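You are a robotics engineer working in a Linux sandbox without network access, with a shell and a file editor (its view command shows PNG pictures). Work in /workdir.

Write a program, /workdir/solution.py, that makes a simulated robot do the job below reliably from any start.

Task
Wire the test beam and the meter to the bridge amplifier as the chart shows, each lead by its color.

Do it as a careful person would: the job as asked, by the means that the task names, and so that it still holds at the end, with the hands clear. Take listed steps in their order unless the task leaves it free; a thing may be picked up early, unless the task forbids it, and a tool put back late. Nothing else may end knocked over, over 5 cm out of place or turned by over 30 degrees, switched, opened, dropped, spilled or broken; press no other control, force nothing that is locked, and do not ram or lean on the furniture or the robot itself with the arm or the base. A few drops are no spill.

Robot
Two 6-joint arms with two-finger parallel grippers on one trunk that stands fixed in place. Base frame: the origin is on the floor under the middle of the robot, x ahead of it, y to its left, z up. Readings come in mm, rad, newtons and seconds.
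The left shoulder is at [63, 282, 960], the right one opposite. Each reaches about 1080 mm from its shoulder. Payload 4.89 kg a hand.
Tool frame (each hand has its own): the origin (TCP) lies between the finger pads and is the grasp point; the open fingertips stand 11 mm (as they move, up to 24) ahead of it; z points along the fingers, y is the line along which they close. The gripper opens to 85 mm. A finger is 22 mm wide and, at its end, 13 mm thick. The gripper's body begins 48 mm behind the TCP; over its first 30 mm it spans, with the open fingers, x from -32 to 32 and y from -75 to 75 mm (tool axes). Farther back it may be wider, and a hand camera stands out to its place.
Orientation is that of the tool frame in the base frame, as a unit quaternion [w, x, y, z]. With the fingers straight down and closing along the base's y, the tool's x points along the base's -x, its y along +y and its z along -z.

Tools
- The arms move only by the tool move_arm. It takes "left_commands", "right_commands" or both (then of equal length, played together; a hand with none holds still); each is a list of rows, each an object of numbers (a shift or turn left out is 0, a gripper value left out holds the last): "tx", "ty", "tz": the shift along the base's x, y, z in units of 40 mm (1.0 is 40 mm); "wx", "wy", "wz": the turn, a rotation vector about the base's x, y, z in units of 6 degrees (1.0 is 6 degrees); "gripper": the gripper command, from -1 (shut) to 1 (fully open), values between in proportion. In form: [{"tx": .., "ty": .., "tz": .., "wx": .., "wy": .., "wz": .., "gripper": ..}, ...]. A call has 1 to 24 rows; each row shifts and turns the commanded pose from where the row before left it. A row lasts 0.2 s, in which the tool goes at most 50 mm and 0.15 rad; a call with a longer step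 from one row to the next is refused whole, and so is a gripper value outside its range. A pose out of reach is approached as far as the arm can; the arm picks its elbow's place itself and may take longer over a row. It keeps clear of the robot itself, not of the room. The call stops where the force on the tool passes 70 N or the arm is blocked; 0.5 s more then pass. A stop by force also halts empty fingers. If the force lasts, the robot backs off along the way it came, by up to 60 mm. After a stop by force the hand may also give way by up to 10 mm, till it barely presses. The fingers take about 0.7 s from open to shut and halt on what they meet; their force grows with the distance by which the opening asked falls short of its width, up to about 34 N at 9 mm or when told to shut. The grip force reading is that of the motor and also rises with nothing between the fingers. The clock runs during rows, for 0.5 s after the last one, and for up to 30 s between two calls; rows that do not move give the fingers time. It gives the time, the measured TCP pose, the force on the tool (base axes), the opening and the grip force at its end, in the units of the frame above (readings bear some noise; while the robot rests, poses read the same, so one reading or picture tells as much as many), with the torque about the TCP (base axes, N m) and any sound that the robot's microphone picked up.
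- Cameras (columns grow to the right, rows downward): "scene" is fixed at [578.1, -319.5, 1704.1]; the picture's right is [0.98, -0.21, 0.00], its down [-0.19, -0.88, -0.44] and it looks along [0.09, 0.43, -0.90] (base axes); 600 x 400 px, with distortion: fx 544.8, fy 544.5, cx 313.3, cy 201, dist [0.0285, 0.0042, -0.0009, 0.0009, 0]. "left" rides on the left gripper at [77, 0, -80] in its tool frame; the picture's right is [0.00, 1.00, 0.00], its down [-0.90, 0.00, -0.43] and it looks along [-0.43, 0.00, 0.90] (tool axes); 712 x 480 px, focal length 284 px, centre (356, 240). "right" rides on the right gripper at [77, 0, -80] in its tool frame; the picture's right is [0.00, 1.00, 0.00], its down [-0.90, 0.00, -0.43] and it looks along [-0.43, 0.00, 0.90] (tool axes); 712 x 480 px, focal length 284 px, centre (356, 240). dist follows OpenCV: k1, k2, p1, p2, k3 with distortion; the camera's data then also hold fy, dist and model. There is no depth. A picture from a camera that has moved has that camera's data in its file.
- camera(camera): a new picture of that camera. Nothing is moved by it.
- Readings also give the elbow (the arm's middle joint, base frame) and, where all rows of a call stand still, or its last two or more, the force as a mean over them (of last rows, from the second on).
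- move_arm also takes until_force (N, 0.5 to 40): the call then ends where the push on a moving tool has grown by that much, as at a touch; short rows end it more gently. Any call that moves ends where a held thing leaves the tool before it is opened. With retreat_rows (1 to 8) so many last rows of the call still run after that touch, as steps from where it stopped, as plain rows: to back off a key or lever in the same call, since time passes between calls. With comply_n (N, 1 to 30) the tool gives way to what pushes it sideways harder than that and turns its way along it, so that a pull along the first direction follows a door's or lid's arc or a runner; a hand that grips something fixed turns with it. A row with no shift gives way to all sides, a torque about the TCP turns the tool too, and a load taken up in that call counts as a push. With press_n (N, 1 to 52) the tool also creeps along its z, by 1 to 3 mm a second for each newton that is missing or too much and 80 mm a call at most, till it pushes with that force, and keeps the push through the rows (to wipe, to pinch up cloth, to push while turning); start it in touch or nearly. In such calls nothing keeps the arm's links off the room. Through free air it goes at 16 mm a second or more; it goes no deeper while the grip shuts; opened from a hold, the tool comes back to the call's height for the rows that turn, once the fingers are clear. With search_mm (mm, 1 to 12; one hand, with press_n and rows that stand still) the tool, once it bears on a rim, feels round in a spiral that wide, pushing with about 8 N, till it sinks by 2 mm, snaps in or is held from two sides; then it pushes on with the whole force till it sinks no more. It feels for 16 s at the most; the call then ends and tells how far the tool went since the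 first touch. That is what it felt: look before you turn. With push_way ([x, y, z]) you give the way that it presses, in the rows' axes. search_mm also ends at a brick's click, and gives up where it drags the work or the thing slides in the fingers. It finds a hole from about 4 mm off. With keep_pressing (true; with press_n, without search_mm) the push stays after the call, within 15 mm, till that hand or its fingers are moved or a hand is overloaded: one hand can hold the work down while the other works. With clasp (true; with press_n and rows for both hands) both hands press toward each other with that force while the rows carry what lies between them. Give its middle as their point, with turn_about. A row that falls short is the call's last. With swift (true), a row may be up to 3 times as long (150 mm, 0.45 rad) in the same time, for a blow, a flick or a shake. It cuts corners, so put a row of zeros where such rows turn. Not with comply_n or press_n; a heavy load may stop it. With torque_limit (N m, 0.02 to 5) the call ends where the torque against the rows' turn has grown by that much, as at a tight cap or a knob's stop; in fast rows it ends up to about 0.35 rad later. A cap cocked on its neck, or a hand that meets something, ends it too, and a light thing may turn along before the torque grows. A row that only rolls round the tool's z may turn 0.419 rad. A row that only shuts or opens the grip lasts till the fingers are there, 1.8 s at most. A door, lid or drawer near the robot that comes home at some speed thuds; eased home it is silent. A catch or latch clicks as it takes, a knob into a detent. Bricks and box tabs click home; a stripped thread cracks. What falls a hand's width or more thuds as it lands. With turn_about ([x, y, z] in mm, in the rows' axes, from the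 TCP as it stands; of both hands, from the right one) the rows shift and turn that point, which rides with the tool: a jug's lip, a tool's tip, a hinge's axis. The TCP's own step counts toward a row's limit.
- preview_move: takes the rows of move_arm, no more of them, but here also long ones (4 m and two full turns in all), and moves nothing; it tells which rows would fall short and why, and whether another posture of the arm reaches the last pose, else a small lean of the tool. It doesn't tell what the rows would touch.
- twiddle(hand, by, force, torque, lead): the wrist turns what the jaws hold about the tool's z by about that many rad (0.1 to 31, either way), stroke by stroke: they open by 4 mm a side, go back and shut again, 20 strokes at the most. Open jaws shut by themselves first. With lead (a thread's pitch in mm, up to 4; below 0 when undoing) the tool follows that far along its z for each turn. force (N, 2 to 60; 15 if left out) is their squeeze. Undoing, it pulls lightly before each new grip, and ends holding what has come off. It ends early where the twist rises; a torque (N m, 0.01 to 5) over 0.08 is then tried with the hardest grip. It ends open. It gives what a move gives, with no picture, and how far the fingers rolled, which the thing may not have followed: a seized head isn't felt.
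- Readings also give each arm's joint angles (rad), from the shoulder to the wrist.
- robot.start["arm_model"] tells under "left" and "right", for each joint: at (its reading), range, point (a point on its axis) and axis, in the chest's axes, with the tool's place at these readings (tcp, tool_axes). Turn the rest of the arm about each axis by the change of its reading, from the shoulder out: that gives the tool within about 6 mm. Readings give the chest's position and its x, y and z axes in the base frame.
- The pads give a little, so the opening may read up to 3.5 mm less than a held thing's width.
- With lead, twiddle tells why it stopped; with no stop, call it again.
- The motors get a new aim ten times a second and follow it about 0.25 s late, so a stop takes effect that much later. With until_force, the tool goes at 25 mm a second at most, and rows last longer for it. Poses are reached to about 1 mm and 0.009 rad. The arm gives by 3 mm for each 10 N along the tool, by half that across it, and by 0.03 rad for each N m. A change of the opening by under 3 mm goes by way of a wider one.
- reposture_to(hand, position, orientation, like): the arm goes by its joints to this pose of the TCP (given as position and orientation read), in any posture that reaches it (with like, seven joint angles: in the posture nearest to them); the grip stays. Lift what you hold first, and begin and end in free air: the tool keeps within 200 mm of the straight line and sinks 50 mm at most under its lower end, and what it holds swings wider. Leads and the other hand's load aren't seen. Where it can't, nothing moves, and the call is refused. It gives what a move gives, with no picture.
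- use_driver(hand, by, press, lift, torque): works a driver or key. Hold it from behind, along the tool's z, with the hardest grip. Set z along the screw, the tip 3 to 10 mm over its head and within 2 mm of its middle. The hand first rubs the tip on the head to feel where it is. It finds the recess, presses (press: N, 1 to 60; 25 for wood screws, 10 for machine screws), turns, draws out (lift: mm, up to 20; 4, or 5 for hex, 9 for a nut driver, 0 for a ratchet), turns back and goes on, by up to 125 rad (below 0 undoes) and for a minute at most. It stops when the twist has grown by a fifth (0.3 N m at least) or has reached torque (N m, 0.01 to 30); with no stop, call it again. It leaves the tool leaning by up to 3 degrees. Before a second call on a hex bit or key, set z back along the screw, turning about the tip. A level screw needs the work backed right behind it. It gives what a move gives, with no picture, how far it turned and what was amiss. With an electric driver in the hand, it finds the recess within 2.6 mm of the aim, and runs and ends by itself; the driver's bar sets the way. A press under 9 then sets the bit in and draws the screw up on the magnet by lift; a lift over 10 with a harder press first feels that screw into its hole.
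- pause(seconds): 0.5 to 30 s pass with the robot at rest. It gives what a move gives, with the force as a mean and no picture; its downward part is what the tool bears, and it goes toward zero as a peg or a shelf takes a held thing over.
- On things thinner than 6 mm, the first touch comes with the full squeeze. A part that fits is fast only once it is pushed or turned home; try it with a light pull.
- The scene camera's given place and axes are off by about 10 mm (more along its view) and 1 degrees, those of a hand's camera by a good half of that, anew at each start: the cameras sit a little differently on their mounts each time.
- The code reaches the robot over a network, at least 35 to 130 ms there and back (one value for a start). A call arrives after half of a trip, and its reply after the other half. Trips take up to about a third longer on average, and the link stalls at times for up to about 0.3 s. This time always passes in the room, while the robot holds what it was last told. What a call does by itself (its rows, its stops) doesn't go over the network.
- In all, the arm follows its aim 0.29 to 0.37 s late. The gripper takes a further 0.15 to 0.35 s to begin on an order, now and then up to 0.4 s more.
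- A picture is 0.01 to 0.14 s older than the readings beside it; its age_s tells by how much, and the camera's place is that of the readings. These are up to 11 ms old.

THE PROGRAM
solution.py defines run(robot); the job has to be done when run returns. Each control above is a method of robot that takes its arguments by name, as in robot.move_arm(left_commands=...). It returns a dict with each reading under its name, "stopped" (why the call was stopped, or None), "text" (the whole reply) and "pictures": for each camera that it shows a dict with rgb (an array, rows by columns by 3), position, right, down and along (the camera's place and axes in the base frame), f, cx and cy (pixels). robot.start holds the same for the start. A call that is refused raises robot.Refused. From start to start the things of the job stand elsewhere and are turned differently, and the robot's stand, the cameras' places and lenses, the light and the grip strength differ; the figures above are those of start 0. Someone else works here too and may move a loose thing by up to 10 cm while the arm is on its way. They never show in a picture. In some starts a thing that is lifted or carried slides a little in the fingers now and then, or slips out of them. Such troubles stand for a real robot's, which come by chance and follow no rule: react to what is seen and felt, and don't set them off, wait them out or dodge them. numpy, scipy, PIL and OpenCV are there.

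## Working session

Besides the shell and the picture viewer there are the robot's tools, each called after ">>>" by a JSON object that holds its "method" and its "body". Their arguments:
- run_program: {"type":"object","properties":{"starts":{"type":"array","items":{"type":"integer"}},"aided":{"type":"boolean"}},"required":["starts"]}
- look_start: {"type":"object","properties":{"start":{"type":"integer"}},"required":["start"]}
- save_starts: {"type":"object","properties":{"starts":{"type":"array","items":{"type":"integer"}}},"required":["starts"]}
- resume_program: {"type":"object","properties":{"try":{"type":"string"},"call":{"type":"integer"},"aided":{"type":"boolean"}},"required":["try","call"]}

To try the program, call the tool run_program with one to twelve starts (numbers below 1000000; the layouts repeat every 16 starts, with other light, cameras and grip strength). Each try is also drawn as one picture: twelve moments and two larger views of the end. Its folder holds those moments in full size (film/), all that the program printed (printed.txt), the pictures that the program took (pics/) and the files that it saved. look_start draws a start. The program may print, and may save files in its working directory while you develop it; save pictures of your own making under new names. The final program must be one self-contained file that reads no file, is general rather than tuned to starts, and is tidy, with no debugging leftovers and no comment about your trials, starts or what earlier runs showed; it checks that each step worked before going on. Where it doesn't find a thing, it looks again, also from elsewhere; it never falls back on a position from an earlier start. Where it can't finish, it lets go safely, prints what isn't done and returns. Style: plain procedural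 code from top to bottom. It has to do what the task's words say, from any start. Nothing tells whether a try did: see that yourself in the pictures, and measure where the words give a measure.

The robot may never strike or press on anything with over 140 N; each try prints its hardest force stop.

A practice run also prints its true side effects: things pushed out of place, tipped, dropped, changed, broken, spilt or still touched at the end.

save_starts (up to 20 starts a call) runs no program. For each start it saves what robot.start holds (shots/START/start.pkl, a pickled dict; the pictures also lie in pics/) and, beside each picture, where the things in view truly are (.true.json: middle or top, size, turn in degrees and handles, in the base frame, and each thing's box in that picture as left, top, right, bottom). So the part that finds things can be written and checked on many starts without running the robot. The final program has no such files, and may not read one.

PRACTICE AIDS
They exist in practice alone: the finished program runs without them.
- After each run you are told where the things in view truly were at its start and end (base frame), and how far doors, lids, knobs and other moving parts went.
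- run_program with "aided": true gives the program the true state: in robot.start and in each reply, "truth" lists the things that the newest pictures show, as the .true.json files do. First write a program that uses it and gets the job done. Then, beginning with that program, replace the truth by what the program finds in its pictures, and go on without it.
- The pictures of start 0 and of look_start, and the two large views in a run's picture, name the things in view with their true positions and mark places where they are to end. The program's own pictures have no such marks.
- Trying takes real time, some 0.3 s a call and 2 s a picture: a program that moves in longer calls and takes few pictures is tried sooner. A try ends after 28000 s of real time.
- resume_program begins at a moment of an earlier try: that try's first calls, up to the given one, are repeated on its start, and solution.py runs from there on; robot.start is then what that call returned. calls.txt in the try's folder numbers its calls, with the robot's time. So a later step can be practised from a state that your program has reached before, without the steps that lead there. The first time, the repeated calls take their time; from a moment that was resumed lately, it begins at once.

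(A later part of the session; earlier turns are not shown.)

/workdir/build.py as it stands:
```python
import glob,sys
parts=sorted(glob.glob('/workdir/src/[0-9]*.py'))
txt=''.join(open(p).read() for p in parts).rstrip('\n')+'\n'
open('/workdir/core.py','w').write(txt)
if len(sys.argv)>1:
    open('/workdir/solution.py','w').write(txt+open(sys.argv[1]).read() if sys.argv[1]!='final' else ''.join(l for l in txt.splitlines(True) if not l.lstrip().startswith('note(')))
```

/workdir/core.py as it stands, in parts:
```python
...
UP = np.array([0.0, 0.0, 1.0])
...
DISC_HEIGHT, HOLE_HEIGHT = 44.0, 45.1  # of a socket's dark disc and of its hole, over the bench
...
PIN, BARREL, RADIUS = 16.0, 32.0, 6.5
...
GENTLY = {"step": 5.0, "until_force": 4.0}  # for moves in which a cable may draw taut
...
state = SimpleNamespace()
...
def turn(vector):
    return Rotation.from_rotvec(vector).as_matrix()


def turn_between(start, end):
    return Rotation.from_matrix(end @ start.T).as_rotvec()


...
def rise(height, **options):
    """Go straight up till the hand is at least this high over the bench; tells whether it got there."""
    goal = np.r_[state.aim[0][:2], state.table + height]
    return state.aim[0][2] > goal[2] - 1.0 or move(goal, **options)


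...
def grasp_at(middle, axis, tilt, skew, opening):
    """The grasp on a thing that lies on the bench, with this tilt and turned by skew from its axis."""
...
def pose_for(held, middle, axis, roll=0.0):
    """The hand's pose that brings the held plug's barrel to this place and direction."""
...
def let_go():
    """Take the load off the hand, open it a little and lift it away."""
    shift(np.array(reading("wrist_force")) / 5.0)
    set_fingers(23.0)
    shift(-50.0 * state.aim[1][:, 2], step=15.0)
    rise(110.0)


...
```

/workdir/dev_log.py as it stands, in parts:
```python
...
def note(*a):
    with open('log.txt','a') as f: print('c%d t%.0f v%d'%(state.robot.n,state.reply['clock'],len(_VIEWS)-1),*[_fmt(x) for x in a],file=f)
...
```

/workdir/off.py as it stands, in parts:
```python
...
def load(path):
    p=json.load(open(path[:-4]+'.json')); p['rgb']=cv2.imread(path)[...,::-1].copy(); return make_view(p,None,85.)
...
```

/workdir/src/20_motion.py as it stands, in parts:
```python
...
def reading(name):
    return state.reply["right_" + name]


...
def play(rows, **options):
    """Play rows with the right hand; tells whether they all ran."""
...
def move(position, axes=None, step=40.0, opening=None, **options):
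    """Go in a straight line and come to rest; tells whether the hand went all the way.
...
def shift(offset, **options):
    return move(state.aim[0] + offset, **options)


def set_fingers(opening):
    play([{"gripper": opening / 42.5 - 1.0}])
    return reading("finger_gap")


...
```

>>> {"method": "run_program", "body": {"starts": [55,56,58,59,60,61,63,78,73,70,64,65]}}

```text
start 55: the program ran to its end; ended at 750 s after 443 calls; force stops 0; side effects: none; picture: runs/014_start55/film.png
truly, at the start (base frame, mm): red lead middle [596.0, -324.0, 739.0]; red plug middle [558.0, -215.0, 746.0], turned 2.0 degrees; red plug middle [629.0, -213.0, 747.0], turned 1.0 degrees; black lead middle [494.0, -309.0, 741.0]; black plug middle [438.0, -207.0, 746.0], turned 11.0 degrees; black plug middle [506.0, -193.0, 746.0], turned 11.0 degrees; green lead middle [761.0, -252.0, 743.0]; green plug middle [710.0, -148.0, 746.0], turned 8.0 degrees; green plug middle [781.0, -138.0, 746.0], turned 8.0 degrees; blue lead middle [629.0, -234.0, 743.0]; blue plug middle [597.0, -124.0, 746.0], turned -19.0 degrees; blue plug middle [665.0, -147.0, 746.0], turned -19.0 degrees; yellow lead middle [911.0, -174.0, 743.0]; yellow plug middle [879.0, -130.0, 746.0], turned 1.0 degrees; wiring chart middle [645.0, 268.0, 873.0], turned 0.0 degrees
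truly, at the end (base frame, mm): red lead middle [551.0, -156.0, 763.0]; red plug middle [467.0, -54.0, 785.0], turned 0.0 degrees; red plug middle [636.0, -54.0, 785.0], turned 0.0 degrees; black lead middle [552.0, -144.0, 766.0]; black plug middle [431.0, -54.0, 785.0], turned 0.0 degrees; black plug middle [672.0, -53.0, 785.0], turned 0.0 degrees; green lead middle [623.0, -155.0, 761.0]; green plug middle [539.0, -53.0, 785.0], turned 0.0 degrees; green plug middle [708.0, -54.0, 785.0], turned 0.0 degrees; blue lead middle [625.0, -141.0, 772.0]; blue plug middle [503.0, -53.0, 785.0], turned 0.0 degrees; blue plug middle [744.0, -53.0, 785.0], turned 0.0 degrees; yellow lead middle [832.0, -142.0, 755.0]; yellow plug middle [780.0, -53.0, 785.0], turned 0.0 degrees
All leads are wired as the chart shows.

start 56: the program ran to its end; ended at 615 s after 352 calls; force stops 0; side effects: none; picture: runs/014_start56/film.png
truly, at the start (base frame, mm): red lead middle [617.0, -176.0, 743.0]; red plug middle [548.0, -83.0, 746.0], turned 18.0 degrees; red plug middle [616.0, -60.0, 746.0], turned 18.0 degrees; black lead middle [426.0, -225.0, 742.0]; black plug middle [419.0, -109.0, 746.0], turned -14.0 degrees; black plug middle [488.0, -127.0, 746.0], turned -14.0 degrees; green lead middle [825.0, -171.0, 743.0]; green plug middle [789.0, -60.0, 746.0], turned 0.0 degrees; green plug middle [861.0, -61.0, 746.0], turned 0.0 degrees; blue lead middle [729.0, -225.0, 742.0]; blue plug middle [680.0, -119.0, 746.0], turned 7.0 degrees; blue plug middle [750.0, -110.0, 746.0], turned 7.0 degrees; yellow lead middle [943.0, -127.0, 743.0]; yellow plug middle [896.0, -85.0, 746.0], turned -1.0 degrees; wiring chart middle [802.0, 259.0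, 873.0], turned 10.0 degrees
truly, at the end (base frame, mm): red lead middle [602.0, -105.0, 761.0]; red plug middle [517.0, -4.0, 785.0], turned 0.0 degrees; red plug middle [686.0, -3.0, 785.0], turned 0.0 degrees; black lead middle [602.0, -95.0, 771.0]; black plug middle [481.0, -5.0, 785.0], turned 0.0 degrees; black plug middle [722.0, -3.0, 785.0], turned 0.0 degrees; green lead middle [673.0, -106.0, 764.0]; green plug middle [589.0, -4.0, 785.0], turned 0.0 degrees; green plug middle [758.0, -3.0, 785.0], turned 0.0 degrees; blue lead middle [673.0, -94.0, 767.0]; blue plug middle [553.0, -3.0, 785.0], turned 0.0 degrees; blue plug middle [794.0, -4.0, 785.0], turned 0.0 degrees; yellow lead middle [885.0, -93.0, 755.0]; yellow plug middle [830.0, -4.0, 785.0], turned 0.0 degrees
All leads are wired as the chart shows.

start 58: the program ran to its end; ended at 800 s after 469 calls; force stops 0; side effects: none; picture: runs/014_start58/film.png
truly, at the start (base frame, mm): red lead middle [716.0, -263.0, 741.0]; red plug middle [655.0, -164.0, 746.0], turned 14.0 degrees; red plug middle [725.0, -147.0, 747.0], turned 14.0 degrees; black lead middle [547.0, -268.0, 740.0]; black plug middle [470.0, -181.0, 746.0], turned 23.0 degrees; black plug middle [535.0, -153.0, 746.0], turned 24.0 degrees; green lead middle [882.0, -178.0, 743.0]; green plug middle [833.0, -73.0, 746.0], turned 7.0 degrees; green plug middle [904.0, -64.0, 746.0], turned 7.0 degrees; blue lead middle [720.0, -156.0, 743.0]; blue plug middle [679.0, -47.0, 746.0], turned 2.0 degrees; blue plug middle [751.0, -44.0, 746.0], turned 2.0 degrees; yellow lead middle [996.0, -123.0, 743.0]; yellow plug middle [969.0, -71.0, 746.0], turned -6.0 degrees; wiring chart middle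 [752.0, 263.0, 873.0], turned -12.0 degrees
truly, at the end (base frame, mm): red lead middle [652.0, -106.0, 761.0]; red plug middle [567.0, -4.0, 785.0], turned 0.0 degrees; red plug middle [736.0, -4.0, 785.0], turned 0.0 degrees; black lead middle [652.0, -94.0, 772.0]; black plug middle [531.0, -3.0, 785.0], turned 0.0 degrees; black plug middle [772.0, -3.0, 785.0], turned 0.0 degrees; green lead middle [723.0, -107.0, 765.0]; green plug middle [639.0, -4.0, 785.0], turned 0.0 degrees; green plug middle [808.0, -3.0, 785.0], turned 0.0 degrees; blue lead middle [722.0, -94.0, 768.0]; blue plug middle [603.0, -3.0, 785.0], turned 0.0 degrees; blue plug middle [844.0, -3.0, 785.0], turned 0.0 degrees; yellow lead middle [939.0, -92.0, 752.0]; yellow plug middle [880.0, -3.0, 785.0], turned 0.0 degrees
All leads are wired as the chart shows.

start 59: the program ran to its end; ended at 788 s after 471 calls; force stops 0; side effects: none; picture: runs/014_start59/film.png
truly, at the start (base frame, mm): red lead middle [590.0, -72.0, 743.0]; red plug middle [568.0, 43.0, 746.0], turned -3.0 degrees; red plug middle [638.0, 31.0, 746.0], turned -11.0 degrees; black lead middle [478.0, -68.0, 743.0]; black plug middle [458.0, 45.0, 746.0], turned -4.0 degrees; black plug middle [528.0, 39.0, 746.0], turned -10.0 degrees; green lead middle [736.0, -97.0, 743.0]; green plug middle [736.0, 19.0, 746.0], turned -18.0 degrees; green plug middle [804.0, -3.0, 746.0], turned -18.0 degrees; blue lead middle [640.0, -62.0, 743.0]; blue plug middle [604.0, 49.0, 746.0], turned 0.0 degrees; blue plug middle [676.0, 49.0, 746.0], turned 0.0 degrees; yellow lead middle [887.0, -28.0, 743.0]; yellow plug middle [842.0, 16.0, 746.0], turned -4.0 degrees; wiring chart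 middle [621.0, 335.0, 873.0], turned -1.0 degrees
truly, at the end (base frame, mm): red lead middle [550.0, -6.0, 761.0]; red plug middle [467.0, 96.0, 785.0], turned 0.0 degrees; red plug middle [636.0, 96.0, 785.0], turned 0.0 degrees; black lead middle [546.0, 8.0, 770.0]; black plug middle [431.0, 96.0, 785.0], turned 0.0 degrees; black plug middle [672.0, 97.0, 785.0], turned 0.0 degrees; green lead middle [623.0, -7.0, 765.0]; green plug middle [539.0, 96.0, 785.0], turned 0.0 degrees; green plug middle [708.0, 97.0, 785.0], turned 0.0 degrees; blue lead middle [623.0, 6.0, 767.0]; blue plug middle [503.0, 97.0, 785.0], turned 0.0 degrees; blue plug middle [744.0, 97.0, 785.0], turned 0.0 degrees; yellow lead middle [834.0, 8.0, 755.0]; yellow plug middle [780.0, 97.0, 785.0], turned 0.0 degrees; wiring chart middle [621.0, 335.0, 873.0], turned -1.0 degrees
All leads are wired as the chart shows.

start 60: the program ran to its end; ended at 775 s after 469 calls; force stops 0; side effects: none; picture: runs/014_start60/film.png
truly, at the start (base frame, mm): red lead middle [612.0, -285.0, 742.0]; red plug middle [547.0, -188.0, 746.0], turned 16.0 degrees; red plug middle [615.0, -169.0, 746.0], turned 16.0 degrees; black lead middle [385.0, -174.0, 743.0]; black plug middle [416.0, -62.0, 746.0], turned -33.0 degrees; black plug middle [476.0, -101.0, 746.0], turned -33.0 degrees; green lead middle [730.0, -240.0, 747.0]; green plug middle [695.0, -117.0, 746.0], turned -6.0 degrees; green plug middle [825.0, -155.0, 747.0], turned 158.0 degrees; blue lead middle [782.0, -234.0, 743.0]; blue plug middle [733.0, -132.0, 746.0], turned 3.0 degrees; blue plug middle [800.0, -117.0, 747.0], turned 10.0 degrees; yellow lead middle [922.0, -178.0, 743.0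]; yellow plug middle [863.0, -135.0, 746.0], turned 0.0 degrees; wiring chart middle [667.0, 171.0, 873.0], turned -4.0 degrees
truly, at the end (base frame, mm): red lead middle [604.0, -156.0, 760.0]; red plug middle [517.0, -54.0, 785.0], turned 0.0 degrees; red plug middle [686.0, -54.0, 785.0], turned 0.0 degrees; black lead middle [600.0, -145.0, 773.0]; black plug middle [481.0, -54.0, 785.0], turned 0.0 degrees; black plug middle [722.0, -54.0, 785.0], turned 0.0 degrees; green lead middle [680.0, -154.0, 766.0]; green plug middle [589.0, -54.0, 785.0], turned 0.0 degrees; green plug middle [758.0, -54.0, 785.0], turned -177.0 degrees; blue lead middle [669.0, -146.0, 773.0]; blue plug middle [553.0, -54.0, 785.0], turned 0.0 degrees; blue plug middle [794.0, -54.0, 785.0], turned 0.0 degrees; yellow lead middle [885.0, -142.0, 755.0]; yellow plug middle [830.0, -53.0, 785.0], turned 0.0 degrees; wiring chart middle [667.0, 171.0, 873.0], turned -4.0 degrees
All leads are wired as the chart shows.

start 61: the program ran to its end; ended at 636 s after 359 calls; force stops 0; side effects: none; picture: runs/014_start61/film.png
truly, at the start (base frame, mm): red lead middle [619.0, -261.0, 743.0]; red plug middle [550.0, -167.0, 746.0], turned 18.0 degrees; red plug middle [618.0, -144.0, 746.0], turned 18.0 degrees; black lead middle [455.0, -297.0, 742.0]; black plug middle [427.0, -184.0, 746.0], turned -3.0 degrees; black plug middle [497.0, -189.0, 746.0], turned -3.0 degrees; green lead middle [828.0, -219.0, 743.0]; green plug middle [786.0, -111.0, 746.0], turned 3.0 degrees; green plug middle [857.0, -107.0, 746.0], turned 3.0 degrees; blue lead middle [705.0, -208.0, 743.0]; blue plug middle [670.0, -97.0, 746.0], turned -1.0 degrees; blue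 plug middle [742.0, -98.0, 746.0], turned -1.0 degrees; yellow lead middle [959.0, -171.0, 743.0]; yellow plug middle [917.0, -123.0, 746.0], turned 8.0 degrees; wiring chart middle [659.0, 202.0, 873.0], turned -1.0 degrees
truly, at the end (base frame, mm): red lead middle [603.0, -156.0, 761.0]; red plug middle [517.0, -54.0, 785.0], turned 0.0 degrees; red plug middle [686.0, -54.0, 785.0], turned 0.0 degrees; black lead middle [602.0, -144.0, 771.0]; black plug middle [481.0, -53.0, 785.0], turned 0.0 degrees; black plug middle [722.0, -53.0, 785.0], turned 0.0 degrees; green lead middle [672.0, -156.0, 763.0]; green plug middle [589.0, -53.0, 785.0], turned 0.0 degrees; green plug middle [758.0, -54.0, 785.0], turned -1.0 degrees; blue lead middle [672.0, -144.0, 767.0]; blue plug middle [553.0, -53.0, 785.0], turned 0.0 degrees; blue plug middle [794.0, -53.0, 785.0], turned 0.0 degrees; yellow lead middle [881.0, -142.0, 754.0]; yellow plug middle [830.0, -53.0, 785.0], turned 0.0 degrees
All leads are wired as the chart shows.

start 63: the program ran to its end; ended at 674 s after 394 calls; force stops 0; side effects: none; picture: runs/014_start63/film.png
truly, at the start (base frame, mm): red lead middle [578.0, -224.0, 743.0]; red plug middle [589.0, -109.0, 746.0], turned -24.0 degrees; red plug middle [655.0, -138.0, 746.0], turned -24.0 degrees; black lead middle [453.0, -286.0, 742.0]; black plug middle [452.0, -170.0, 746.0], turned -18.0 degrees; black plug middle [520.0, -192.0, 746.0], turned -18.0 degrees; green lead middle [867.0, -220.0, 743.0]; green plug middle [823.0, -112.0, 746.0], turned 4.0 degrees; green plug middle [894.0, -107.0, 746.0], turned 4.0 degrees; blue lead middle [737.0, -261.0, 742.0]; blue plug middle [711.0, -147.0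, 746.0], turned -5.0 degrees; blue plug middle [782.0, -154.0, 746.0], turned -5.0 degrees; yellow lead middle [980.0, -165.0, 743.0]; yellow plug middle [933.0, -99.0, 746.0], turned 2.0 degrees; wiring chart middle [870.0, 251.0, 873.0], turned 4.0 degrees
truly, at the end (base frame, mm): red lead middle [652.0, -155.0, 761.0]; red plug middle [567.0, -53.0, 785.0], turned 0.0 degrees; red plug middle [736.0, -53.0, 785.0], turned 0.0 degrees; black lead middle [652.0, -145.0, 771.0]; black plug middle [531.0, -53.0, 785.0], turned 0.0 degrees; black plug middle [772.0, -53.0, 785.0], turned 0.0 degrees; green lead middle [718.0, -156.0, 765.0]; green plug middle [639.0, -54.0, 785.0], turned 0.0 degrees; green plug middle [808.0, -53.0, 785.0], turned 0.0 degrees; blue lead middle [724.0, -144.0, 767.0]; blue plug middle [603.0, -54.0, 785.0], turned 0.0 degrees; blue plug middle [844.0, -53.0, 785.0], turned 0.0 degrees; yellow lead middle [935.0, -142.0, 754.0]; yellow plug middle [880.0, -53.0, 785.0], turned 0.0 degrees
All leads are wired as the chart shows.

start 78: the program ran to its end; ended at 981 s after 585 calls; force stops 0; side effects: none; picture: runs/014_start78/film.png
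truly, at the start (base frame, mm): red lead middle [707.0, -234.0, 738.0]; red plug middle [677.0, -122.0, 746.0], turned -3.0 degrees; red plug middle [748.0, -126.0, 746.0], turned -3.0 degrees; black lead middle [571.0, -196.0, 742.0]; black plug middle [555.0, -81.0, 746.0], turned -9.0 degrees; black plug middle [626.0, -93.0, 747.0], turned -10.0 degrees; green lead middle [863.0, -117.0, 743.0]; green plug middle [824.0, -7.0, 746.0], turned 2.0 degrees; green plug middle [895.0, -5.0, 746.0], turned 2.0 degrees; blue lead middle [658.0, -109.0, 743.0]; blue plug middle [688.0, 4.0, 746.0], turned -33.0 degrees; blue plug middle [748.0, -35.0, 746.0], turned -33.0 degrees; yellow lead middle [979.0, -63.0, 743.0]; yellow plug middle [940.0, 7.0, 746.0], turned -1.0 degrees; wiring chart middle [816.0, 292.0, 873.0], turned 8.0 degrees
truly, at the end (base frame, mm): red lead middle [655.0, -56.0, 761.0]; red plug middle [567.0, 47.0, 785.0], turned 0.0 degrees; red plug middle [736.0, 46.0, 785.0], turned 0.0 degrees; black lead middle [653.0, -43.0, 767.0]; black plug middle [531.0, 46.0, 785.0], turned 0.0 degrees; black plug middle [772.0, 47.0, 785.0], turned 0.0 degrees; green lead middle [723.0, -55.0, 762.0]; green plug middle [639.0, 47.0, 785.0], turned 0.0 degrees; green plug middle [808.0, 47.0, 785.0], turned 0.0 degrees; blue lead middle [722.0, -45.0, 770.0]; blue plug middle [603.0, 46.0, 785.0], turned 0.0 degrees; blue plug middle [844.0, 47.0, 785.0], turned 0.0 degrees; yellow lead middle [946.0, -42.0, 752.0]; yellow plug middle [880.0, 47.0, 785.0], turned 0.0 degrees
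All leads are wired as the chart shows.

start 73: the program ran to its end; ended at 778 s after 456 calls; force stops 0; side effects: none; picture: runs/014_start73/film.png
truly, at the start (base frame, mm): red lead middle [558.0, -93.0, 743.0]; red plug middle [589.0, 15.0, 746.0], turned -37.0 degrees; red plug middle [649.0, -17.0, 746.0], turned -31.0 degrees; black lead middle [464.0, -60.0, 743.0]; black plug middle [424.0, 48.0, 746.0], turned 4.0 degrees; black plug middle [494.0, 53.0, 746.0], turned 3.0 degrees; green lead middle [799.0, -76.0, 743.0]; green plug middle [826.0, 37.0, 746.0], turned -33.0 degrees; green plug middle [896.0, -6.0, 746.0], turned -36.0 degrees; blue lead middle [731.0, -137.0, 742.0]; blue plug middle [673.0, -25.0, 746.0], turned 11.0 degrees; blue plug middle [839.0, -56.0, 746.0], turned -56.0 degrees; yellow lead middle [987.0, -25.0, 743.0]; yellow plug middle [939.0, 24.0, 746.0], turned 1.0 degrees; wiring chart middle [767.0, 377.0, 873.0], turned -2.0 degrees
truly, at the end (base frame, mm): red lead middle [638.0, -1.0, 767.0]; red plug middle [567.0, 96.0, 785.0], turned 0.0 degrees; red plug middle [736.0, 95.0, 785.0], turned 0.0 degrees; black lead middle [652.0, 6.0, 767.0]; black plug middle [531.0, 97.0, 785.0], turned 0.0 degrees; black plug middle [772.0, 97.0, 785.0], turned 0.0 degrees; green lead middle [722.0, -5.0, 762.0]; green plug middle [639.0, 97.0, 785.0], turned 0.0 degrees; green plug middle [808.0, 97.0, 785.0], turned 0.0 degrees; blue lead middle [723.0, 10.0, 764.0]; blue plug middle [603.0, 97.0, 785.0], turned 1.0 degrees; blue plug middle [844.0, 97.0, 785.0], turned -1.0 degrees; yellow lead middle [934.0, 8.0, 755.0]; yellow plug middle [880.0, 97.0, 785.0], turned 0.0 degrees
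All leads are wired as the chart shows.

start 70: the program ran to its end; ended at 676 s after 422 calls; force stops 0; side effects: none; picture: runs/014_start70/film.png
truly, at the start (base frame, mm): red lead middle [579.0, -250.0, 742.0]; red plug middle [521.0, -149.0, 746.0], turned 12.0 degrees; red plug middle [590.0, -135.0, 746.0], turned 13.0 degrees; black lead middle [345.0, -192.0, 743.0]; black plug middle [340.0, -76.0, 746.0], turned -16.0 degrees; black plug middle [409.0, -95.0, 746.0], turned -15.0 degrees; green lead middle [766.0, -180.0, 743.0]; green plug middle [676.0, -106.0, 746.0], turned 33.0 degrees; green plug middle [736.0, -68.0, 746.0], turned 33.0 degrees; blue lead middle [587.0, -181.0, 743.0]; blue plug middle [526.0, -82.0, 746.0], turned 13.0 degrees; blue plug middle [596.0, -65.0, 746.0], turned 13.0 degrees; yellow lead middle [865.0, -105.0, 743.0]; yellow plug middle [819.0, -42.0, 746.0], turned 2.0 degrees; wiring chart middle [561.0, 237.0, 873.0], turned -12.0 degrees
truly, at the end (base frame, mm): red lead middle [486.0, -101.0, 766.0]; red plug middle [417.0, -3.0, 785.0], turned 0.0 degrees; red plug middle [586.0, -4.0, 785.0], turned 0.0 degrees; black lead middle [502.0, -93.0, 765.0]; black plug middle [381.0, -3.0, 785.0], turned 0.0 degrees; black plug middle [622.0, -4.0, 785.0], turned 0.0 degrees; green lead middle [568.0, -102.0, 762.0]; green plug middle [489.0, -3.0, 785.0], turned 0.0 degrees; green plug middle [658.0, -3.0, 785.0], turned 0.0 degrees; blue lead middle [573.0, -93.0, 765.0]; blue plug middle [453.0, -4.0, 785.0], turned 0.0 degrees; blue plug middle [694.0, -3.0, 785.0], turned 0.0 degrees; yellow lead middle [797.0, -93.0, 754.0]; yellow plug middle [730.0, -4.0, 785.0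], turned 0.0 degrees; wiring chart middle [561.0, 237.0, 873.0], turned -12.0 degrees
All leads are wired as the chart shows.

start 64: the program ran to its end; ended at 688 s after 406 calls; force stops 0; side effects: none; picture: runs/014_start64/film.png
truly, at the start (base frame, mm): red lead middle [612.0, -109.0, 743.0]; red plug middle [531.0, -26.0, 746.0], turned 27.0 degrees; red plug middle [595.0, 6.0, 746.0], turned 27.0 degrees; black lead middle [351.0, -43.0, 743.0]; black plug middle [379.0, 70.0, 746.0], turned -32.0 degrees; black plug middle [440.0, 32.0, 746.0], turned -32.0 degrees; green lead middle [841.0, -94.0, 743.0]; green plug middle [781.0, 5.0, 746.0], turned 13.0 degrees; green plug middle [850.0, 22.0, 746.0], turned 13.0 degrees; blue lead middle [686.0, -115.0, 744.0]; blue plug middle [666.0, -1.0, 746.0], turned -8.0 degrees; blue plug middle [737.0, -10.0, 746.0], turned -8.0 degrees; yellow lead middle [944.0, -27.0, 743.0]; yellow plug middle [890.0, 14.0, 746.0], turned 7.0 degrees; wiring chart middle [731.0, 372.0, 873.0], turned -4.0 degrees
truly, at the end (base frame, mm): red lead middle [601.0, -6.0, 765.0]; red plug middle [517.0, 97.0, 785.0], turned 0.0 degrees; red plug middle [686.0, 97.0, 785.0], turned 0.0 degrees; black lead middle [603.0, 7.0, 767.0]; black plug middle [481.0, 97.0, 785.0], turned 0.0 degrees; black plug middle [722.0, 97.0, 785.0], turned 0.0 degrees; green lead middle [673.0, -5.0, 761.0]; green plug middle [589.0, 96.0, 785.0], turned 0.0 degrees; green plug middle [758.0, 97.0, 785.0], turned 0.0 degrees; blue lead middle [673.0, 6.0, 767.0]; blue plug middle [553.0, 96.0, 785.0], turned 0.0 degrees; blue plug middle [794.0, 97.0, 785.0], turned 0.0 degrees; yellow lead middle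 [884.0, 8.0, 755.0]; yellow plug middle [830.0, 97.0, 785.0], turned 0.0 degrees
All leads are wired as the chart shows.

start 65: the program ran to its end; ended at 677 s after 407 calls; force stops 0; side effects: none; picture: runs/014_start65/film.png
truly, at the start (base frame, mm): red lead middle [555.0, -129.0, 744.0]; red plug middle [558.0, -13.0, 746.0], turned -19.0 degrees; red plug middle [625.0, -36.0, 746.0], turned -19.0 degrees; black lead middle [477.0, -106.0, 743.0]; black plug middle [392.0, -28.0, 746.0], turned 30.0 degrees; black plug middle [453.0, 9.0, 746.0], turned 27.0 degrees; green lead middle [788.0, -92.0, 743.0]; green plug middle [735.0, 11.0, 746.0], turned 9.0 degrees; green plug middle [805.0, 23.0, 746.0], turned 9.0 degrees; blue lead middle [612.0, -83.0, 743.0]; blue plug middle [609.0, 34.0, 746.0], turned -18.0 degrees; blue plug middle [678.0, 12.0, 746.0], turned -18.0 degrees; yellow lead middle [885.0, -30.0, 743.0]; yellow plug middle [842.0, 10.0, 746.0], turned -8.0 degrees; wiring chart middle [650.0, 340.0, 873.0], turned 10.0 degrees
truly, at the end (base frame, mm): red lead middle [551.0, -5.0, 761.0]; red plug middle [467.0, 97.0, 785.0], turned 0.0 degrees; red plug middle [636.0, 97.0, 785.0], turned 0.0 degrees; black lead middle [552.0, 5.0, 770.0]; black plug middle [431.0, 96.0, 785.0], turned 0.0 degrees; black plug middle [672.0, 97.0, 785.0], turned 0.0 degrees; green lead middle [622.0, -5.0, 763.0]; green plug middle [539.0, 97.0, 785.0], turned 0.0 degrees; green plug middle [708.0, 97.0, 785.0], turned 0.0 degrees; blue lead middle [623.0, 8.0, 763.0]; blue plug middle [503.0, 97.0, 785.0], turned 0.0 degrees; blue plug middle [744.0, 97.0, 785.0], turned 0.0 degrees; yellow lead middle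 [834.0, 7.0, 756.0]; yellow plug middle [780.0, 96.0, 785.0], turned 0.0 degrees; wiring chart middle [650.0, 340.0, 873.0], turned 10.0 degrees
All leads are wired as the chart shows.
```

```bash
cd /workdir && for s in 55 56 58 59 60 61 63 78 73 70 64 65; do f=runs/014_start$s/log.txt; echo "=== $s  tugs $(grep -c tugged $f) steps $(grep -c ' lead ' $f)  per lead: $(grep ' lead ' $f | awk '{print $5}' | sort | uniq -c | tr -s ' \n' ' ')"; grep "!!\|miss\|snag\|lay down\|not found\|False\|gap\|plans 0\|None mess\|stopped" $f | cut -c1-170 | head -20; done; python3 - <<'EOF'
import pickle,glob,numpy as np
for r in sorted(glob.glob('runs/01[34]_*')):
    d=pickle.load(open(r+'/data.pkl','rb')); F=[(round(float(np.linalg.norm(e[3])),1),e[0]) for e in d['log']]
    print(r[5:],sorted(F)[-3:],len(d['data']))
EOF
```

```text
=== 55  tugs 5 steps 15  per lead:  2 black 6 blue 2 green 4 red 1 yellow 
c252 t430 v35 miss 2.07 [-1.20 -11.4 3.60]
c326 t554 v42 gap 0.00
=== 56  tugs 2 steps 11  per lead:  2 black 3 blue 3 green 2 red 1 yellow 
=== 58  tugs 5 steps 16  per lead:  2 black 5 blue 3 green 3 red 3 yellow 
c399 t681 v49 outcome yellow amplifier False
c400 t686 v49 lay down [952.1 -184.9 746.4] True True
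c421 t722 v51 outcome yellow amplifier False
c422 t725 v51 lay down [917.3 -184.9 746.4] True True
=== 59  tugs 7 steps 16  per lead:  7 black 3 blue 3 green 2 red 1 yellow 
=== 60  tugs 6 steps 16  per lead:  6 black 3 blue 4 green 2 red 1 yellow 
c324 t543 v43 outcome black beam False
c325 t549 v43 lay down [545.9 -175.0 745.9] True True
=== 61  tugs 2 steps 11  per lead:  2 black 3 blue 3 green 2 red 1 yellow 
=== 63  tugs 2 steps 12  per lead:  2 black 3 blue 4 green 2 red 1 yellow 
c169 t285 v26 miss 0.90 [-3.30 -9.30 3.60]
c246 t423 v33 outcome green amplifier False
c248 t430 v33 lay down [783.2 -205.2 746.2] True True
c309 t542 v39 miss 1.31 [-2.50 -10.0 -0.20]
c314 t548 v39 miss 1.33 [-2.80 -10.3 0.00]
=== 78  tugs 10 steps 21  per lead:  5 black 5 blue 2 green 6 red 3 yellow 
c515 t862 v66 outcome yellow amplifier False
c517 t870 v66 lay down [938.8 -134.4 746.6] True True
c539 t907 v68 outcome yellow amplifier False
c540 t909 v68 lay down [905.1 -134.4 746.6] True True
=== 73  tugs 5 steps 14  per lead:  2 black 5 blue 3 green 3 red 1 yellow 
c113 t185 v21 miss 1.58 [1.40 -8.20 0.30]
c247 t419 v36 miss 1.58 [1.10 -8.40 -0.30]
c363 t633 v47 miss 0.76 [-1.70 -9.70 0.90]
c367 t638 v47 miss 0.59 [-2.80 -8.60 0.20]
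c371 t644 v47 miss 1.06 [-2.00 -8.40 0.50]
c376 t650 v47 miss 0.96 [-2.00 -9.30 0.10]
=== 70  tugs 5 steps 14  per lead:  3 black 3 blue 4 green 3 red 1 yellow 
=== 64  tugs 4 steps 13  per lead:  2 black 5 blue 2 green 3 red 1 yellow 
c296 t506 v41 miss 1.05 [-2.10 -8.10 1.20]
=== 65  tugs 4 steps 13  per lead:  3 black 2 blue 3 green 4 red 1 yellow 
c242 t408 v34 miss 0.43 [0.10 -9.50 -0.70]
c275 t461 v37 miss -0.09 [-1.90 -11.6 0.50]
013_start48 [(11.6, 221), (12.7, 364), (16.8, 66)] 55
013_start49 [(12.0, 382), (12.1, 141), (12.7, 93)] 54
013_start50 [(12.8, 172), (13.2, 231), (14.4, 230)] 47
013_start51 [(12.6, 93), (13.1, 311), (13.8, 66)] 51
013_start52 [(12.6, 379), (13.0, 352), (14.1, 95)] 52
013_start53 [(11.5, 177), (12.4, 207), (12.9, 286)] 47
013_start54 [(12.4, 117), (12.5, 328), (15.0, 434)] 61
013_start57 [(13.2, 333), (13.4, 362), (15.2, 228)] 53
013_start62 [(14.2, 150), (15.3, 252), (17.0, 251)] 70
014_start55 [(12.1, 67), (12.5, 154), (15.4, 399)] 57
014_start56 [(12.7, 66), (12.7, 284), (13.5, 253)] 48
014_start58 [(13.2, 238), (13.7, 350), (14.3, 88)] 58
014_start59 [(11.5, 223), (13.2, 143), (14.2, 457)] 63
014_start60 [(11.1, 304), (11.8, 306), (14.2, 305)] 62
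014_start61 [(13.5, 176), (14.5, 146), (16.4, 229)] 47
014_start63 [(13.1, 144), (13.7, 94), (15.8, 352)] 49
014_start64 [(13.4, 191), (13.5, 391), (15.5, 94)] 54
014_start65 [(13.2, 337), (13.6, 95), (14.0, 65)] 53
014_start70 [(12.8, 195), (13.2, 167), (15.5, 299)] 57
014_start73 [(13.8, 174), (14.6, 255), (15.4, 414)] 57
014_start78 [(14.2, 466), (14.4, 269), (15.1, 267)] 75
```

```bash
cd /workdir && grep -B4 "outcome.*False" runs/014_start6[03]/log.txt | cut -c6-170; for s in 73 63 65 55; do echo == $s; grep "seen \(-\|[0-9]\)\|miss\|home" runs/014_start$s/log.txt | cut -c1-100; done; ls shots | head -40
```

```text
014_start60/log.txt-c313 t520 v42 leads (yellow black) (4.50 -9.00)
014_start60/log.txt-c313 t520 v42 lead black (([466.4 -96.3] 142.8 0.81))
014_start60/log.txt-c316 t526 v43 grasp [465.9 -94.3 745.9] 138.9 0.89 (32 93.9) mess 0.00
014_start60/log.txt-c321 t537 v43 touch -0.81
014_start60/log.txt:c324 t543 v43 outcome black beam False

014_start63/log.txt-c235 t398 v32 leads (green yellow black) (-9.00 5.50 0.00)
014_start63/log.txt-c235 t398 v32 lead green (([878.9 -125.0] 32.2 0.91))
014_start63/log.txt-c238 t405 v33 grasp [879.2 -124.4 746.2] 31.6 0.92 (5 31.6) mess 0.00
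014_start63/log.txt-c243 t416 v33 touch -0.12
014_start63/log.txt:c246 t423 v33 outcome green amplifier False
== 73
c80 t122 v18 seen -0.41 side -0.47 tip -1.60 edges 0.78
c88 t136 v18 home [-0.80 -0.55 0.27] 0 0
c108 t172 v21 seen -0.76 side -1.01 tip -3.13 edges 0.77
c113 t185 v21 miss 1.58 [1.40 -8.20 0.30]
c121 t196 v21 home [-0.55 -0.54 0.13] 0 1.50
c164 t268 v27 seen -1.03 side -0.28 tip -1.53 edges 0.74
c174 t289 v27 home [-0.80 0.19 0.37] 0 0
c241 t406 v36 seen 0.13 side -1.16 tip -6.67 edges 0.62
c247 t419 v36 miss 1.58 [1.10 -8.40 -0.30]
c256 t431 v36 home [-0.75 1.83 -0.27] 0 1.50
c297 t505 v41 seen -0.55 side -0.67 tip -2.80 edges 0.67
c307 t528 v41 home [-0.50 0.50 -0.23] 0 0
c326 t561 v44 seen -1.04 side -0.91 tip -3.13 edges 0.73
c336 t580 v44 home [-1.14 1.32 0.33] 0 0
c356 t613 v47 seen -0.55 side -1.01 tip 0.00 edges 0.81
c363 t633 v47 miss 0.76 [-1.70 -9.70 0.90]
c367 t638 v47 miss 0.59 [-2.80 -8.60 0.20]
c371 t644 v47 miss 1.06 [-2.00 -8.40 0.50]
c376 t650 v47 miss 0.96 [-2.00 -9.30 0.10]
c384 t661 v47 home [-0.65 0.31 0.72] -1.50 0
c405 t696 v50 seen -0.62 side 0.19 tip -2.33 edges 0.81
c414 t711 v50 home [-0.60 0.52 0.07] 0 0
c433 t742 v53 seen -1.17 side -0.68 tip -1.53 edges 0.61
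c442 t758 v53 home [-0.82 -0.14 0.03] 0 0
== 63
c57 t82 v15 seen -0.14 side -0.76 tip -3.13 edges 0.68
c66 t99 v15 home [-0.83 0.61 0.31] 0 0
c86 t134 v18 seen -0.62 side -0.76 tip 0.80 edges 0.71
c94 t148 v18 home [-0.74 -0.08 0.79] 0 0
c135 t219 v23 seen -0.90 side -0.81 tip -0.80 edges 0.72
c144 t236 v23 home [-0.63 0.14 0.11] 0 0
c164 t272 v26 seen -0.62 side -0.25 tip -1.53 edges 0.75
c169 t285 v26 miss 0.90 [-3.30 -9.30 3.60]
c177 t296 v26 home [-0.74 -1.72 0.09] 0 1.50
c219 t368 v31 seen -0.76 side -0.40 tip -2.33 edges 0.66
c228 t389 v31 home [-0.74 -1.30 -0.21] 0 0
c271 t470 v36 seen -0.76 side -0.37 tip -2.33 edges 0.72
c282 t489 v36 home [-1.03 0.99 -0.09] 0 0
c302 t522 v39 seen -0.76 side -1.01 tip 0.00 edges 0.82
c309 t542 v39 miss 1.31 [-2.50 -10.0 -0.20]
c314 t548 v39 miss 1.33 [-2.80 -10.3 0.00]
c323 t560 v39 home [-1.03 0.55 -0.59] 0 -1.50
c344 t596 v42 seen -1.03 side 0.28 tip -1.53 edges 0.98
c352 t611 v42 home [-0.84 -0.34 0.39] 0 0
c372 t642 v45 seen -0.55 side -0.63 tip -3.13 edges 0.77
c380 t656 v45 home [-0.63 0.01 -0.09] 0 0
== 65
c57 t80 v15 seen -1.17 side 1.68 tip -0.80 edges 0.79
c66 t97 v15 home [0.93 -0.48 -0.25] 0 0
c86 t131 v18 seen -1.17 side 0.90 tip -1.53 edges 0.81
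c95 t147 v18 home [1.46 -0.24 0.15] 0 0
c155 t250 v25 seen -0.90 side 1.40 tip -1.53 edges 0.77
c164 t269 v25 home [1.13 0.15 -0.25] 0 0
c184 t303 v28 seen -0.00 side 0.71 tip -2.33 edges 0.78
c193 t320 v28 home [1.06 -1.03 0.15] 0 0
c235 t389 v34 seen -0.27 side 1.42 tip -1.53 edges 0.72
c242 t408 v34 miss 0.43 [0.10 -9.50 -0.70]
c251 t418 v34 home [1.13 0.62 1.45] 0 1.50
c271 t451 v37 seen -0.89 side 0.69 tip -1.60 edges 0.80
c275 t461 v37 miss -0.09 [-1.90 -11.6 0.50]
c283 t471 v37 home [1.06 -0.60 0.25] 0 1.50
c326 t542 v43 seen -1.04 side 0.81 tip -0.80 edges 0.85
c337 t566 v43 home [1.06 0.55 0.95] 0 0
c357 t600 v46 seen -1.17 side 0.59 tip -0.80 edges 0.98
c365 t614 v46 home [1.33 -0.01 0.25] 0 0
c385 t645 v49 seen -0.89 side 1.50 tip -3.13 edges 0.70
c393 t659 v49 home [0.96 -0.85 0.85] 0 0
== 55
c57 t81 v15 seen -1.31 side -0.06 tip -0.80 edges 0.71
c67 t102 v15 home [-0.17 0.68 0.27] 0 0
c88 t139 v18 seen -0.90 side 1.17 tip -2.33 edges 0.72
c96 t153 v18 home [-0.36 -0.53 0.03] 0 0
c116 t189 v21 seen -0.76 side 0.23 tip 0.00 edges 0.86
c126 t210 v21 home [-0.06 0.22 0.13] 0 0
c146 t245 v24 seen -0.90 side 0.12 tip 0.00 edges 0.72
c155 t262 v24 home [-0.26 0.22 -0.47] 0 0
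c175 t298 v27 seen -1.03 side -0.69 tip -2.33 edges 0.96
c183 t314 v27 home [0.23 -1.69 0.77] 0 0
c246 t415 v35 seen -0.76 side 0.03 tip -2.33 edges 0.72
c252 t430 v35 miss 2.07 [-1.20 -11.4 3.60]
c260 t440 v35 home [-0.07 -0.46 0.47] 0 1.50
c280 t473 v38 seen -0.62 side 1.50 tip -3.13 edges 0.71
c289 t492 v38 home [-0.56 -1.34 0.03] 0 0
c389 t657 v50 seen -1.43 side -0.41 tip 0.00 edges 0.78
c399 t679 v50 home [-0.27 0.45 0.27] 0 0
c419 t712 v53 seen -0.76 side 1.34 tip -1.53 edges 0.75
c429 t732 v53 home [-0.26 -0.07 -0.07] 0 0
0
1
10
11
12
13
14
15
2
3
4
5
6
7
8
9
```

```bash
cd /workdir && cat dev_log.py > dev_fault.py && cat >> dev_fault.py <<'EOF'

import os as _os
_rng=np.random.default_rng(int(_os.getcwd().rsplit('start',1)[-1])+1000)
_drops=set(_rng.choice(9,3,replace=False).tolist()); _count=[0]; _pulled=[]
_plug_in=plug_in
def plug_in(held,job):
    k=_count[0]; _count[0]+=1
    if k not in _drops: return _plug_in(held,job)
    position,axes=pose_for(held,job.socket-BARREL/2*job.inward,job.inward)
    goal=position-(PIN+10.0)*job.inward+25.0*UP; f=_rng.uniform(0.3,1.0)
    p,a=state.aim
    move(p+f*(goal-p),turn(f*turn_between(a,axes))@a,**GENTLY)
    set_fingers(30.0); play([{},{},{}]); set_fingers(0.0)
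    note("FAULT drop",job.color,job.panel,f,state.aim[0],reading("finger_gap"))
    return False
_check=check_sockets
def check_sockets():
    if not _pulled:
        for job,out in zip(_rng.choice([j for j in state.jobs if j.done],2,replace=False),(8.0,30.0)):
            _pulled.append(job)
            middle=job.socket-BARREL/2*job.inward
            g=grasp_at(middle-3.0*job.inward,job.inward,15,0,23.0); p=g.position+(HOLE_HEIGHT-RADIUS)*UP
            rise(140.0); move(p+60*UP,g.axes,opening=23.0)
            if move(p,**GENTLY):
                set_fingers(0.0); shift(-out*job.inward,step=2.0)
                note("FAULT pull",job.color,job.panel,out,reading("wrist_force"),state.heard)
            let_go()
    return _check()
EOF
python3 build.py dev_fault.py
```

```text
(no output)
```

>>> {"method": "run_program", "body": {"starts": [48,50,52,53,56,61], "aided": true}}

```text
start 48: the program ran to its end; ended at 1968 s after 1274 calls; force stops 0; side effects: none; picture: runs/015_start48/film.png
truly, at the start (base frame, mm): red lead middle [612.0, -109.0, 743.0]; red plug middle [531.0, -26.0, 746.0], turned 27.0 degrees; red plug middle [595.0, 6.0, 746.0], turned 27.0 degrees; black lead middle [351.0, -43.0, 743.0]; black plug middle [379.0, 70.0, 746.0], turned -32.0 degrees; black plug middle [440.0, 32.0, 746.0], turned -32.0 degrees; green lead middle [841.0, -94.0, 743.0]; green plug middle [781.0, 5.0, 746.0], turned 13.0 degrees; green plug middle [850.0, 22.0, 746.0], turned 13.0 degrees; blue lead middle [686.0, -115.0, 744.0]; blue plug middle [666.0, -1.0, 746.0], turned -8.0 degrees; blue plug middle [737.0, -10.0, 746.0], turned -8.0 degrees; yellow lead middle [944.0, -27.0, 743.0]; yellow plug middle [890.0, 14.0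, 746.0], turned 7.0 degrees; wiring chart middle [731.0, 372.0, 873.0], turned -4.0 degrees
truly, at the end (base frame, mm): red lead middle [604.0, -4.0, 763.0]; red plug middle [517.0, 97.0, 785.0], turned 0.0 degrees; red plug middle [686.0, 96.0, 785.0], turned 0.0 degrees; black lead middle [540.0, -18.0, 748.0]; black plug middle [397.0, 64.0, 747.0], turned 57.0 degrees; black plug middle [656.0, 73.0, 747.0], turned -26.0 degrees; green lead middle [669.0, -4.0, 759.0]; green plug middle [589.0, 97.0, 785.0], turned 0.0 degrees; green plug middle [758.0, 96.0, 785.0], turned 0.0 degrees; blue lead middle [662.0, -4.0, 754.0]; blue plug middle [553.0, 97.0, 785.0], turned 0.0 degrees; blue plug middle [807.0, 71.0, 747.0], turned -40.0 degrees; yellow lead middle [884.0, 8.0, 754.0]; yellow plug middle [830.0, 97.0, 785.0], turned 0.0 degrees
Not done: the black plug on the beam; the black plug on the amplifier; the blue plug on the amplifier.

start 50: the program ran to its end; ended at 1436 s after 902 calls; force stops 2, the hardest at 81 N; side effects: none; picture: runs/015_start50/film.png
truly, at the start (base frame, mm): red lead middle [453.0, -209.0, 743.0]; red plug middle [420.0, -97.0, 746.0], turned -2.0 degrees; red plug middle [492.0, -100.0, 746.0], turned -2.0 degrees; black lead middle [278.0, -194.0, 743.0]; black plug middle [293.0, -79.0, 746.0], turned -25.0 degrees; black plug middle [358.0, -109.0, 746.0], turned -25.0 degrees; green lead middle [740.0, -174.0, 743.0]; green plug middle [678.0, -76.0, 746.0], turned 15.0 degrees; green plug middle [747.0, -58.0, 746.0], turned 15.0 degrees; blue lead middle [582.0, -186.0, 743.0]; blue plug middle [543.0, -76.0, 746.0], turned 2.0 degrees; blue plug middle [614.0, -74.0, 746.0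], turned 2.0 degrees; yellow lead middle [848.0, -126.0, 743.0]; yellow plug middle [810.0, -82.0, 746.0], turned -2.0 degrees; wiring chart middle [576.0, 274.0, 873.0], turned -8.0 degrees
truly, at the end (base frame, mm): red lead middle [510.0, -105.0, 761.0]; red plug middle [417.0, -3.0, 785.0], turned 1.0 degrees; red plug middle [586.0, -3.0, 785.0], turned 0.0 degrees; black lead middle [399.0, -142.0, 747.0]; black plug middle [396.0, -41.0, 746.0], turned -18.0 degrees; black plug middle [402.0, -226.0, 747.0], turned -118.0 degrees; green lead middle [575.0, -108.0, 773.0]; green plug middle [489.0, -4.0, 785.0], turned 0.0 degrees; green plug middle [658.0, -6.0, 785.0], turned 0.0 degrees; blue lead middle [575.0, -95.0, 769.0]; blue plug middle [453.0, -5.0, 785.0], turned 0.0 degrees; blue plug middle [694.0, -3.0, 785.0], turned 0.0 degrees; yellow lead middle [783.0, -92.0, 755.0]; yellow plug middle [730.0, -3.0, 785.0], turned 0.0 degrees; wiring chart middle [576.0, 274.0, 873.0], turned -8.0 degrees
Not done: the black plug on the beam; the black plug on the amplifier.

start 52: the program ran to its end; ended at 1864 s after 1267 calls; force stops 0; side effects: none; picture: runs/015_start52/film.png
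truly, at the start (base frame, mm): red lead middle [601.0, -261.0, 744.0]; red plug middle [573.0, -148.0, 746.0], turned -3.0 degrees; red plug middle [644.0, -153.0, 746.0], turned -4.0 degrees; black lead middle [540.0, -262.0, 742.0]; black plug middle [462.0, -176.0, 746.0], turned 24.0 degrees; black plug middle [527.0, -147.0, 746.0], turned 24.0 degrees; green lead middle [850.0, -210.0, 743.0]; green plug middle [807.0, -102.0, 746.0], turned 4.0 degrees; green plug middle [878.0, -97.0, 746.0], turned 4.0 degrees; blue lead middle [695.0, -233.0, 743.0]; blue plug middle [684.0, -117.0, 746.0], turned -13.0 degrees; blue plug middle [754.0, -133.0, 746.0], turned -13.0 degrees; yellow lead middle [981.0, -166.0, 743.0]; yellow plug middle [947.0, -103.0, 746.0], turned -8.0 degrees; wiring chart middle [728.0, 241.0, 873.0], turned -3.0 degrees
truly, at the end (base frame, mm): red lead middle [651.0, -156.0, 761.0]; red plug middle [567.0, -53.0, 785.0], turned 0.0 degrees; red plug middle [736.0, -54.0, 785.0], turned 0.0 degrees; black lead middle [582.0, -237.0, 744.0]; black plug middle [461.0, -175.0, 747.0], turned 40.0 degrees; black plug middle [639.0, -105.0, 748.0], turned -8.0 degrees; green lead middle [719.0, -153.0, 775.0]; green plug middle [639.0, -55.0, 785.0], turned 0.0 degrees; green plug middle [808.0, -53.0, 785.0], turned 0.0 degrees; blue lead middle [701.0, -156.0, 750.0]; blue plug middle [603.0, -54.0, 785.0], turned 0.0 degrees; blue plug middle [853.0, -88.0, 747.0], turned -45.0 degrees; yellow lead middle [934.0, -142.0, 755.0]; yellow plug middle [880.0, -53.0, 785.0], turned 0.0 degrees
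Not done: the black plug on the beam; the black plug on the amplifier; the blue plug on the amplifier.

start 53: the program ran to its end; ended at 952 s after 581 calls; force stops 0; side effects: none; picture: runs/015_start53/film.png
truly, at the start (base frame, mm): red lead middle [538.0, -101.0, 743.0]; red plug middle [531.0, 15.0, 746.0], turned -14.0 degrees; red plug middle [600.0, -3.0, 746.0], turned -14.0 degrees; black lead middle [379.0, -94.0, 743.0]; black plug middle [388.0, 21.0, 746.0], turned -23.0 degrees; black plug middle [454.0, -6.0, 746.0], turned -23.0 degrees; green lead middle [834.0, -77.0, 743.0]; green plug middle [765.0, 17.0, 746.0], turned 19.0 degrees; green plug middle [833.0, 39.0, 746.0], turned 19.0 degrees; blue lead middle [698.0, -62.0, 743.0]; blue plug middle [644.0, 41.0, 746.0], turned 10.0 degrees; blue plug middle [715.0, 53.0, 746.0], turned 10.0 degrees; yellow lead middle [930.0, -19.0, 743.0]; yellow plug middle [882.0, 39.0, 746.0], turned 0.0 degrees; wiring chart middle [660.0, 355.0, 873.0], turned 6.0 degrees
truly, at the end (base frame, mm): red lead middle [592.0, -1.0, 765.0]; red plug middle [517.0, 96.0, 785.0], turned 0.0 degrees; red plug middle [686.0, 97.0, 785.0], turned 0.0 degrees; black lead middle [601.0, 6.0, 766.0]; black plug middle [481.0, 96.0, 785.0], turned 0.0 degrees; black plug middle [722.0, 96.0, 785.0], turned 0.0 degrees; green lead middle [670.0, -4.0, 763.0]; green plug middle [589.0, 96.0, 785.0], turned 0.0 degrees; green plug middle [758.0, 97.0, 785.0], turned 0.0 degrees; blue lead middle [680.0, 7.0, 765.0]; blue plug middle [553.0, 97.0, 785.0], turned 1.0 degrees; blue plug middle [794.0, 97.0, 785.0], turned -1.0 degrees; yellow lead middle [885.0, 8.0, 754.0];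 yellow plug middle [830.0, 97.0, 785.0], turned 0.0 degrees; wiring chart middle [660.0, 355.0, 873.0], turned 6.0 degrees
All leads are wired as the chart shows.

start 56: the program ran to its end; ended at 1051 s after 584 calls; force stops 0; side effects: none; picture: runs/015_start56/film.png
truly, at the start (base frame, mm): red lead middle [617.0, -176.0, 743.0]; red plug middle [548.0, -83.0, 746.0], turned 18.0 degrees; red plug middle [616.0, -60.0, 746.0], turned 18.0 degrees; black lead middle [426.0, -225.0, 742.0]; black plug middle [419.0, -109.0, 746.0], turned -14.0 degrees; black plug middle [488.0, -127.0, 746.0], turned -14.0 degrees; green lead middle [825.0, -171.0, 743.0]; green plug middle [789.0, -60.0, 746.0], turned 0.0 degrees; green plug middle [861.0, -61.0, 746.0], turned 0.0 degrees; blue lead middle [729.0, -225.0, 742.0]; blue plug middle [680.0, -119.0, 746.0], turned 7.0 degrees; blue plug middle [750.0, -110.0, 746.0], turned 7.0 degrees; yellow lead middle [943.0, -127.0, 743.0]; yellow plug middle [896.0, -85.0, 746.0], turned -1.0 degrees; wiring chart middle [802.0, 259.0, 873.0], turned 10.0 degrees
truly, at the end (base frame, mm): red lead middle [599.0, -105.0, 760.0]; red plug middle [517.0, -4.0, 785.0], turned 0.0 degrees; red plug middle [686.0, -3.0, 785.0], turned 0.0 degrees; black lead middle [598.0, -94.0, 771.0]; black plug middle [481.0, -3.0, 785.0], turned 0.0 degrees; black plug middle [722.0, -4.0, 785.0], turned 0.0 degrees; green lead middle [667.0, -105.0, 763.0]; green plug middle [589.0, -4.0, 785.0], turned 0.0 degrees; green plug middle [758.0, -3.0, 785.0], turned 0.0 degrees; blue lead middle [670.0, -94.0, 765.0]; blue plug middle [553.0, -4.0, 785.0], turned 0.0 degrees; blue plug middle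 [794.0, -4.0, 785.0], turned 0.0 degrees; yellow lead middle [884.0, -92.0, 755.0]; yellow plug middle [830.0, -3.0, 785.0], turned 0.0 degrees
All leads are wired as the chart shows.

start 61: the program ran to its end; ended at 1603 s after 988 calls; force stops 0; side effects: none; picture: runs/015_start61/film.png
truly, at the start (base frame, mm): red lead middle [619.0, -261.0, 743.0]; red plug middle [550.0, -167.0, 746.0], turned 18.0 degrees; red plug middle [618.0, -144.0, 746.0], turned 18.0 degrees; black lead middle [455.0, -297.0, 742.0]; black plug middle [427.0, -184.0, 746.0], turned -3.0 degrees; black plug middle [497.0, -189.0, 746.0], turned -3.0 degrees; green lead middle [828.0, -219.0, 743.0]; green plug middle [786.0, -111.0, 746.0], turned 3.0 degrees; green plug middle [857.0, -107.0, 746.0], turned 3.0 degrees; blue lead middle [705.0, -208.0, 743.0]; blue plug middle [670.0, -97.0, 746.0], turned -1.0 degrees; blue plug middle [742.0, -98.0, 746.0], turned -1.0 degrees; yellow lead middle [959.0, -171.0, 743.0]; yellow plug middle [917.0, -123.0, 746.0], turned 8.0 degrees; wiring chart middle [659.0, 202.0, 873.0], turned -1.0 degrees
truly, at the end (base frame, mm): red lead middle [603.0, -156.0, 761.0]; red plug middle [517.0, -54.0, 785.0], turned 0.0 degrees; red plug middle [686.0, -53.0, 785.0], turned 0.0 degrees; black lead middle [630.0, -169.0, 754.0]; black plug middle [480.0, -107.0, 747.0], turned 43.0 degrees; black plug middle [722.0, -54.0, 785.0], turned 0.0 degrees; green lead middle [681.0, -155.0, 764.0]; green plug middle [589.0, -54.0, 785.0], turned 0.0 degrees; green plug middle [758.0, -53.0, 785.0], turned 0.0 degrees; blue lead middle [673.0, -144.0, 766.0]; blue plug middle [553.0, -54.0, 785.0], turned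 0.0 degrees; blue plug middle [794.0, -53.0, 785.0], turned 0.0 degrees; yellow lead middle [882.0, -142.0, 755.0]; yellow plug middle [830.0, -54.0, 785.0], turned 0.0 degrees
Not done: the black plug on the beam.
```

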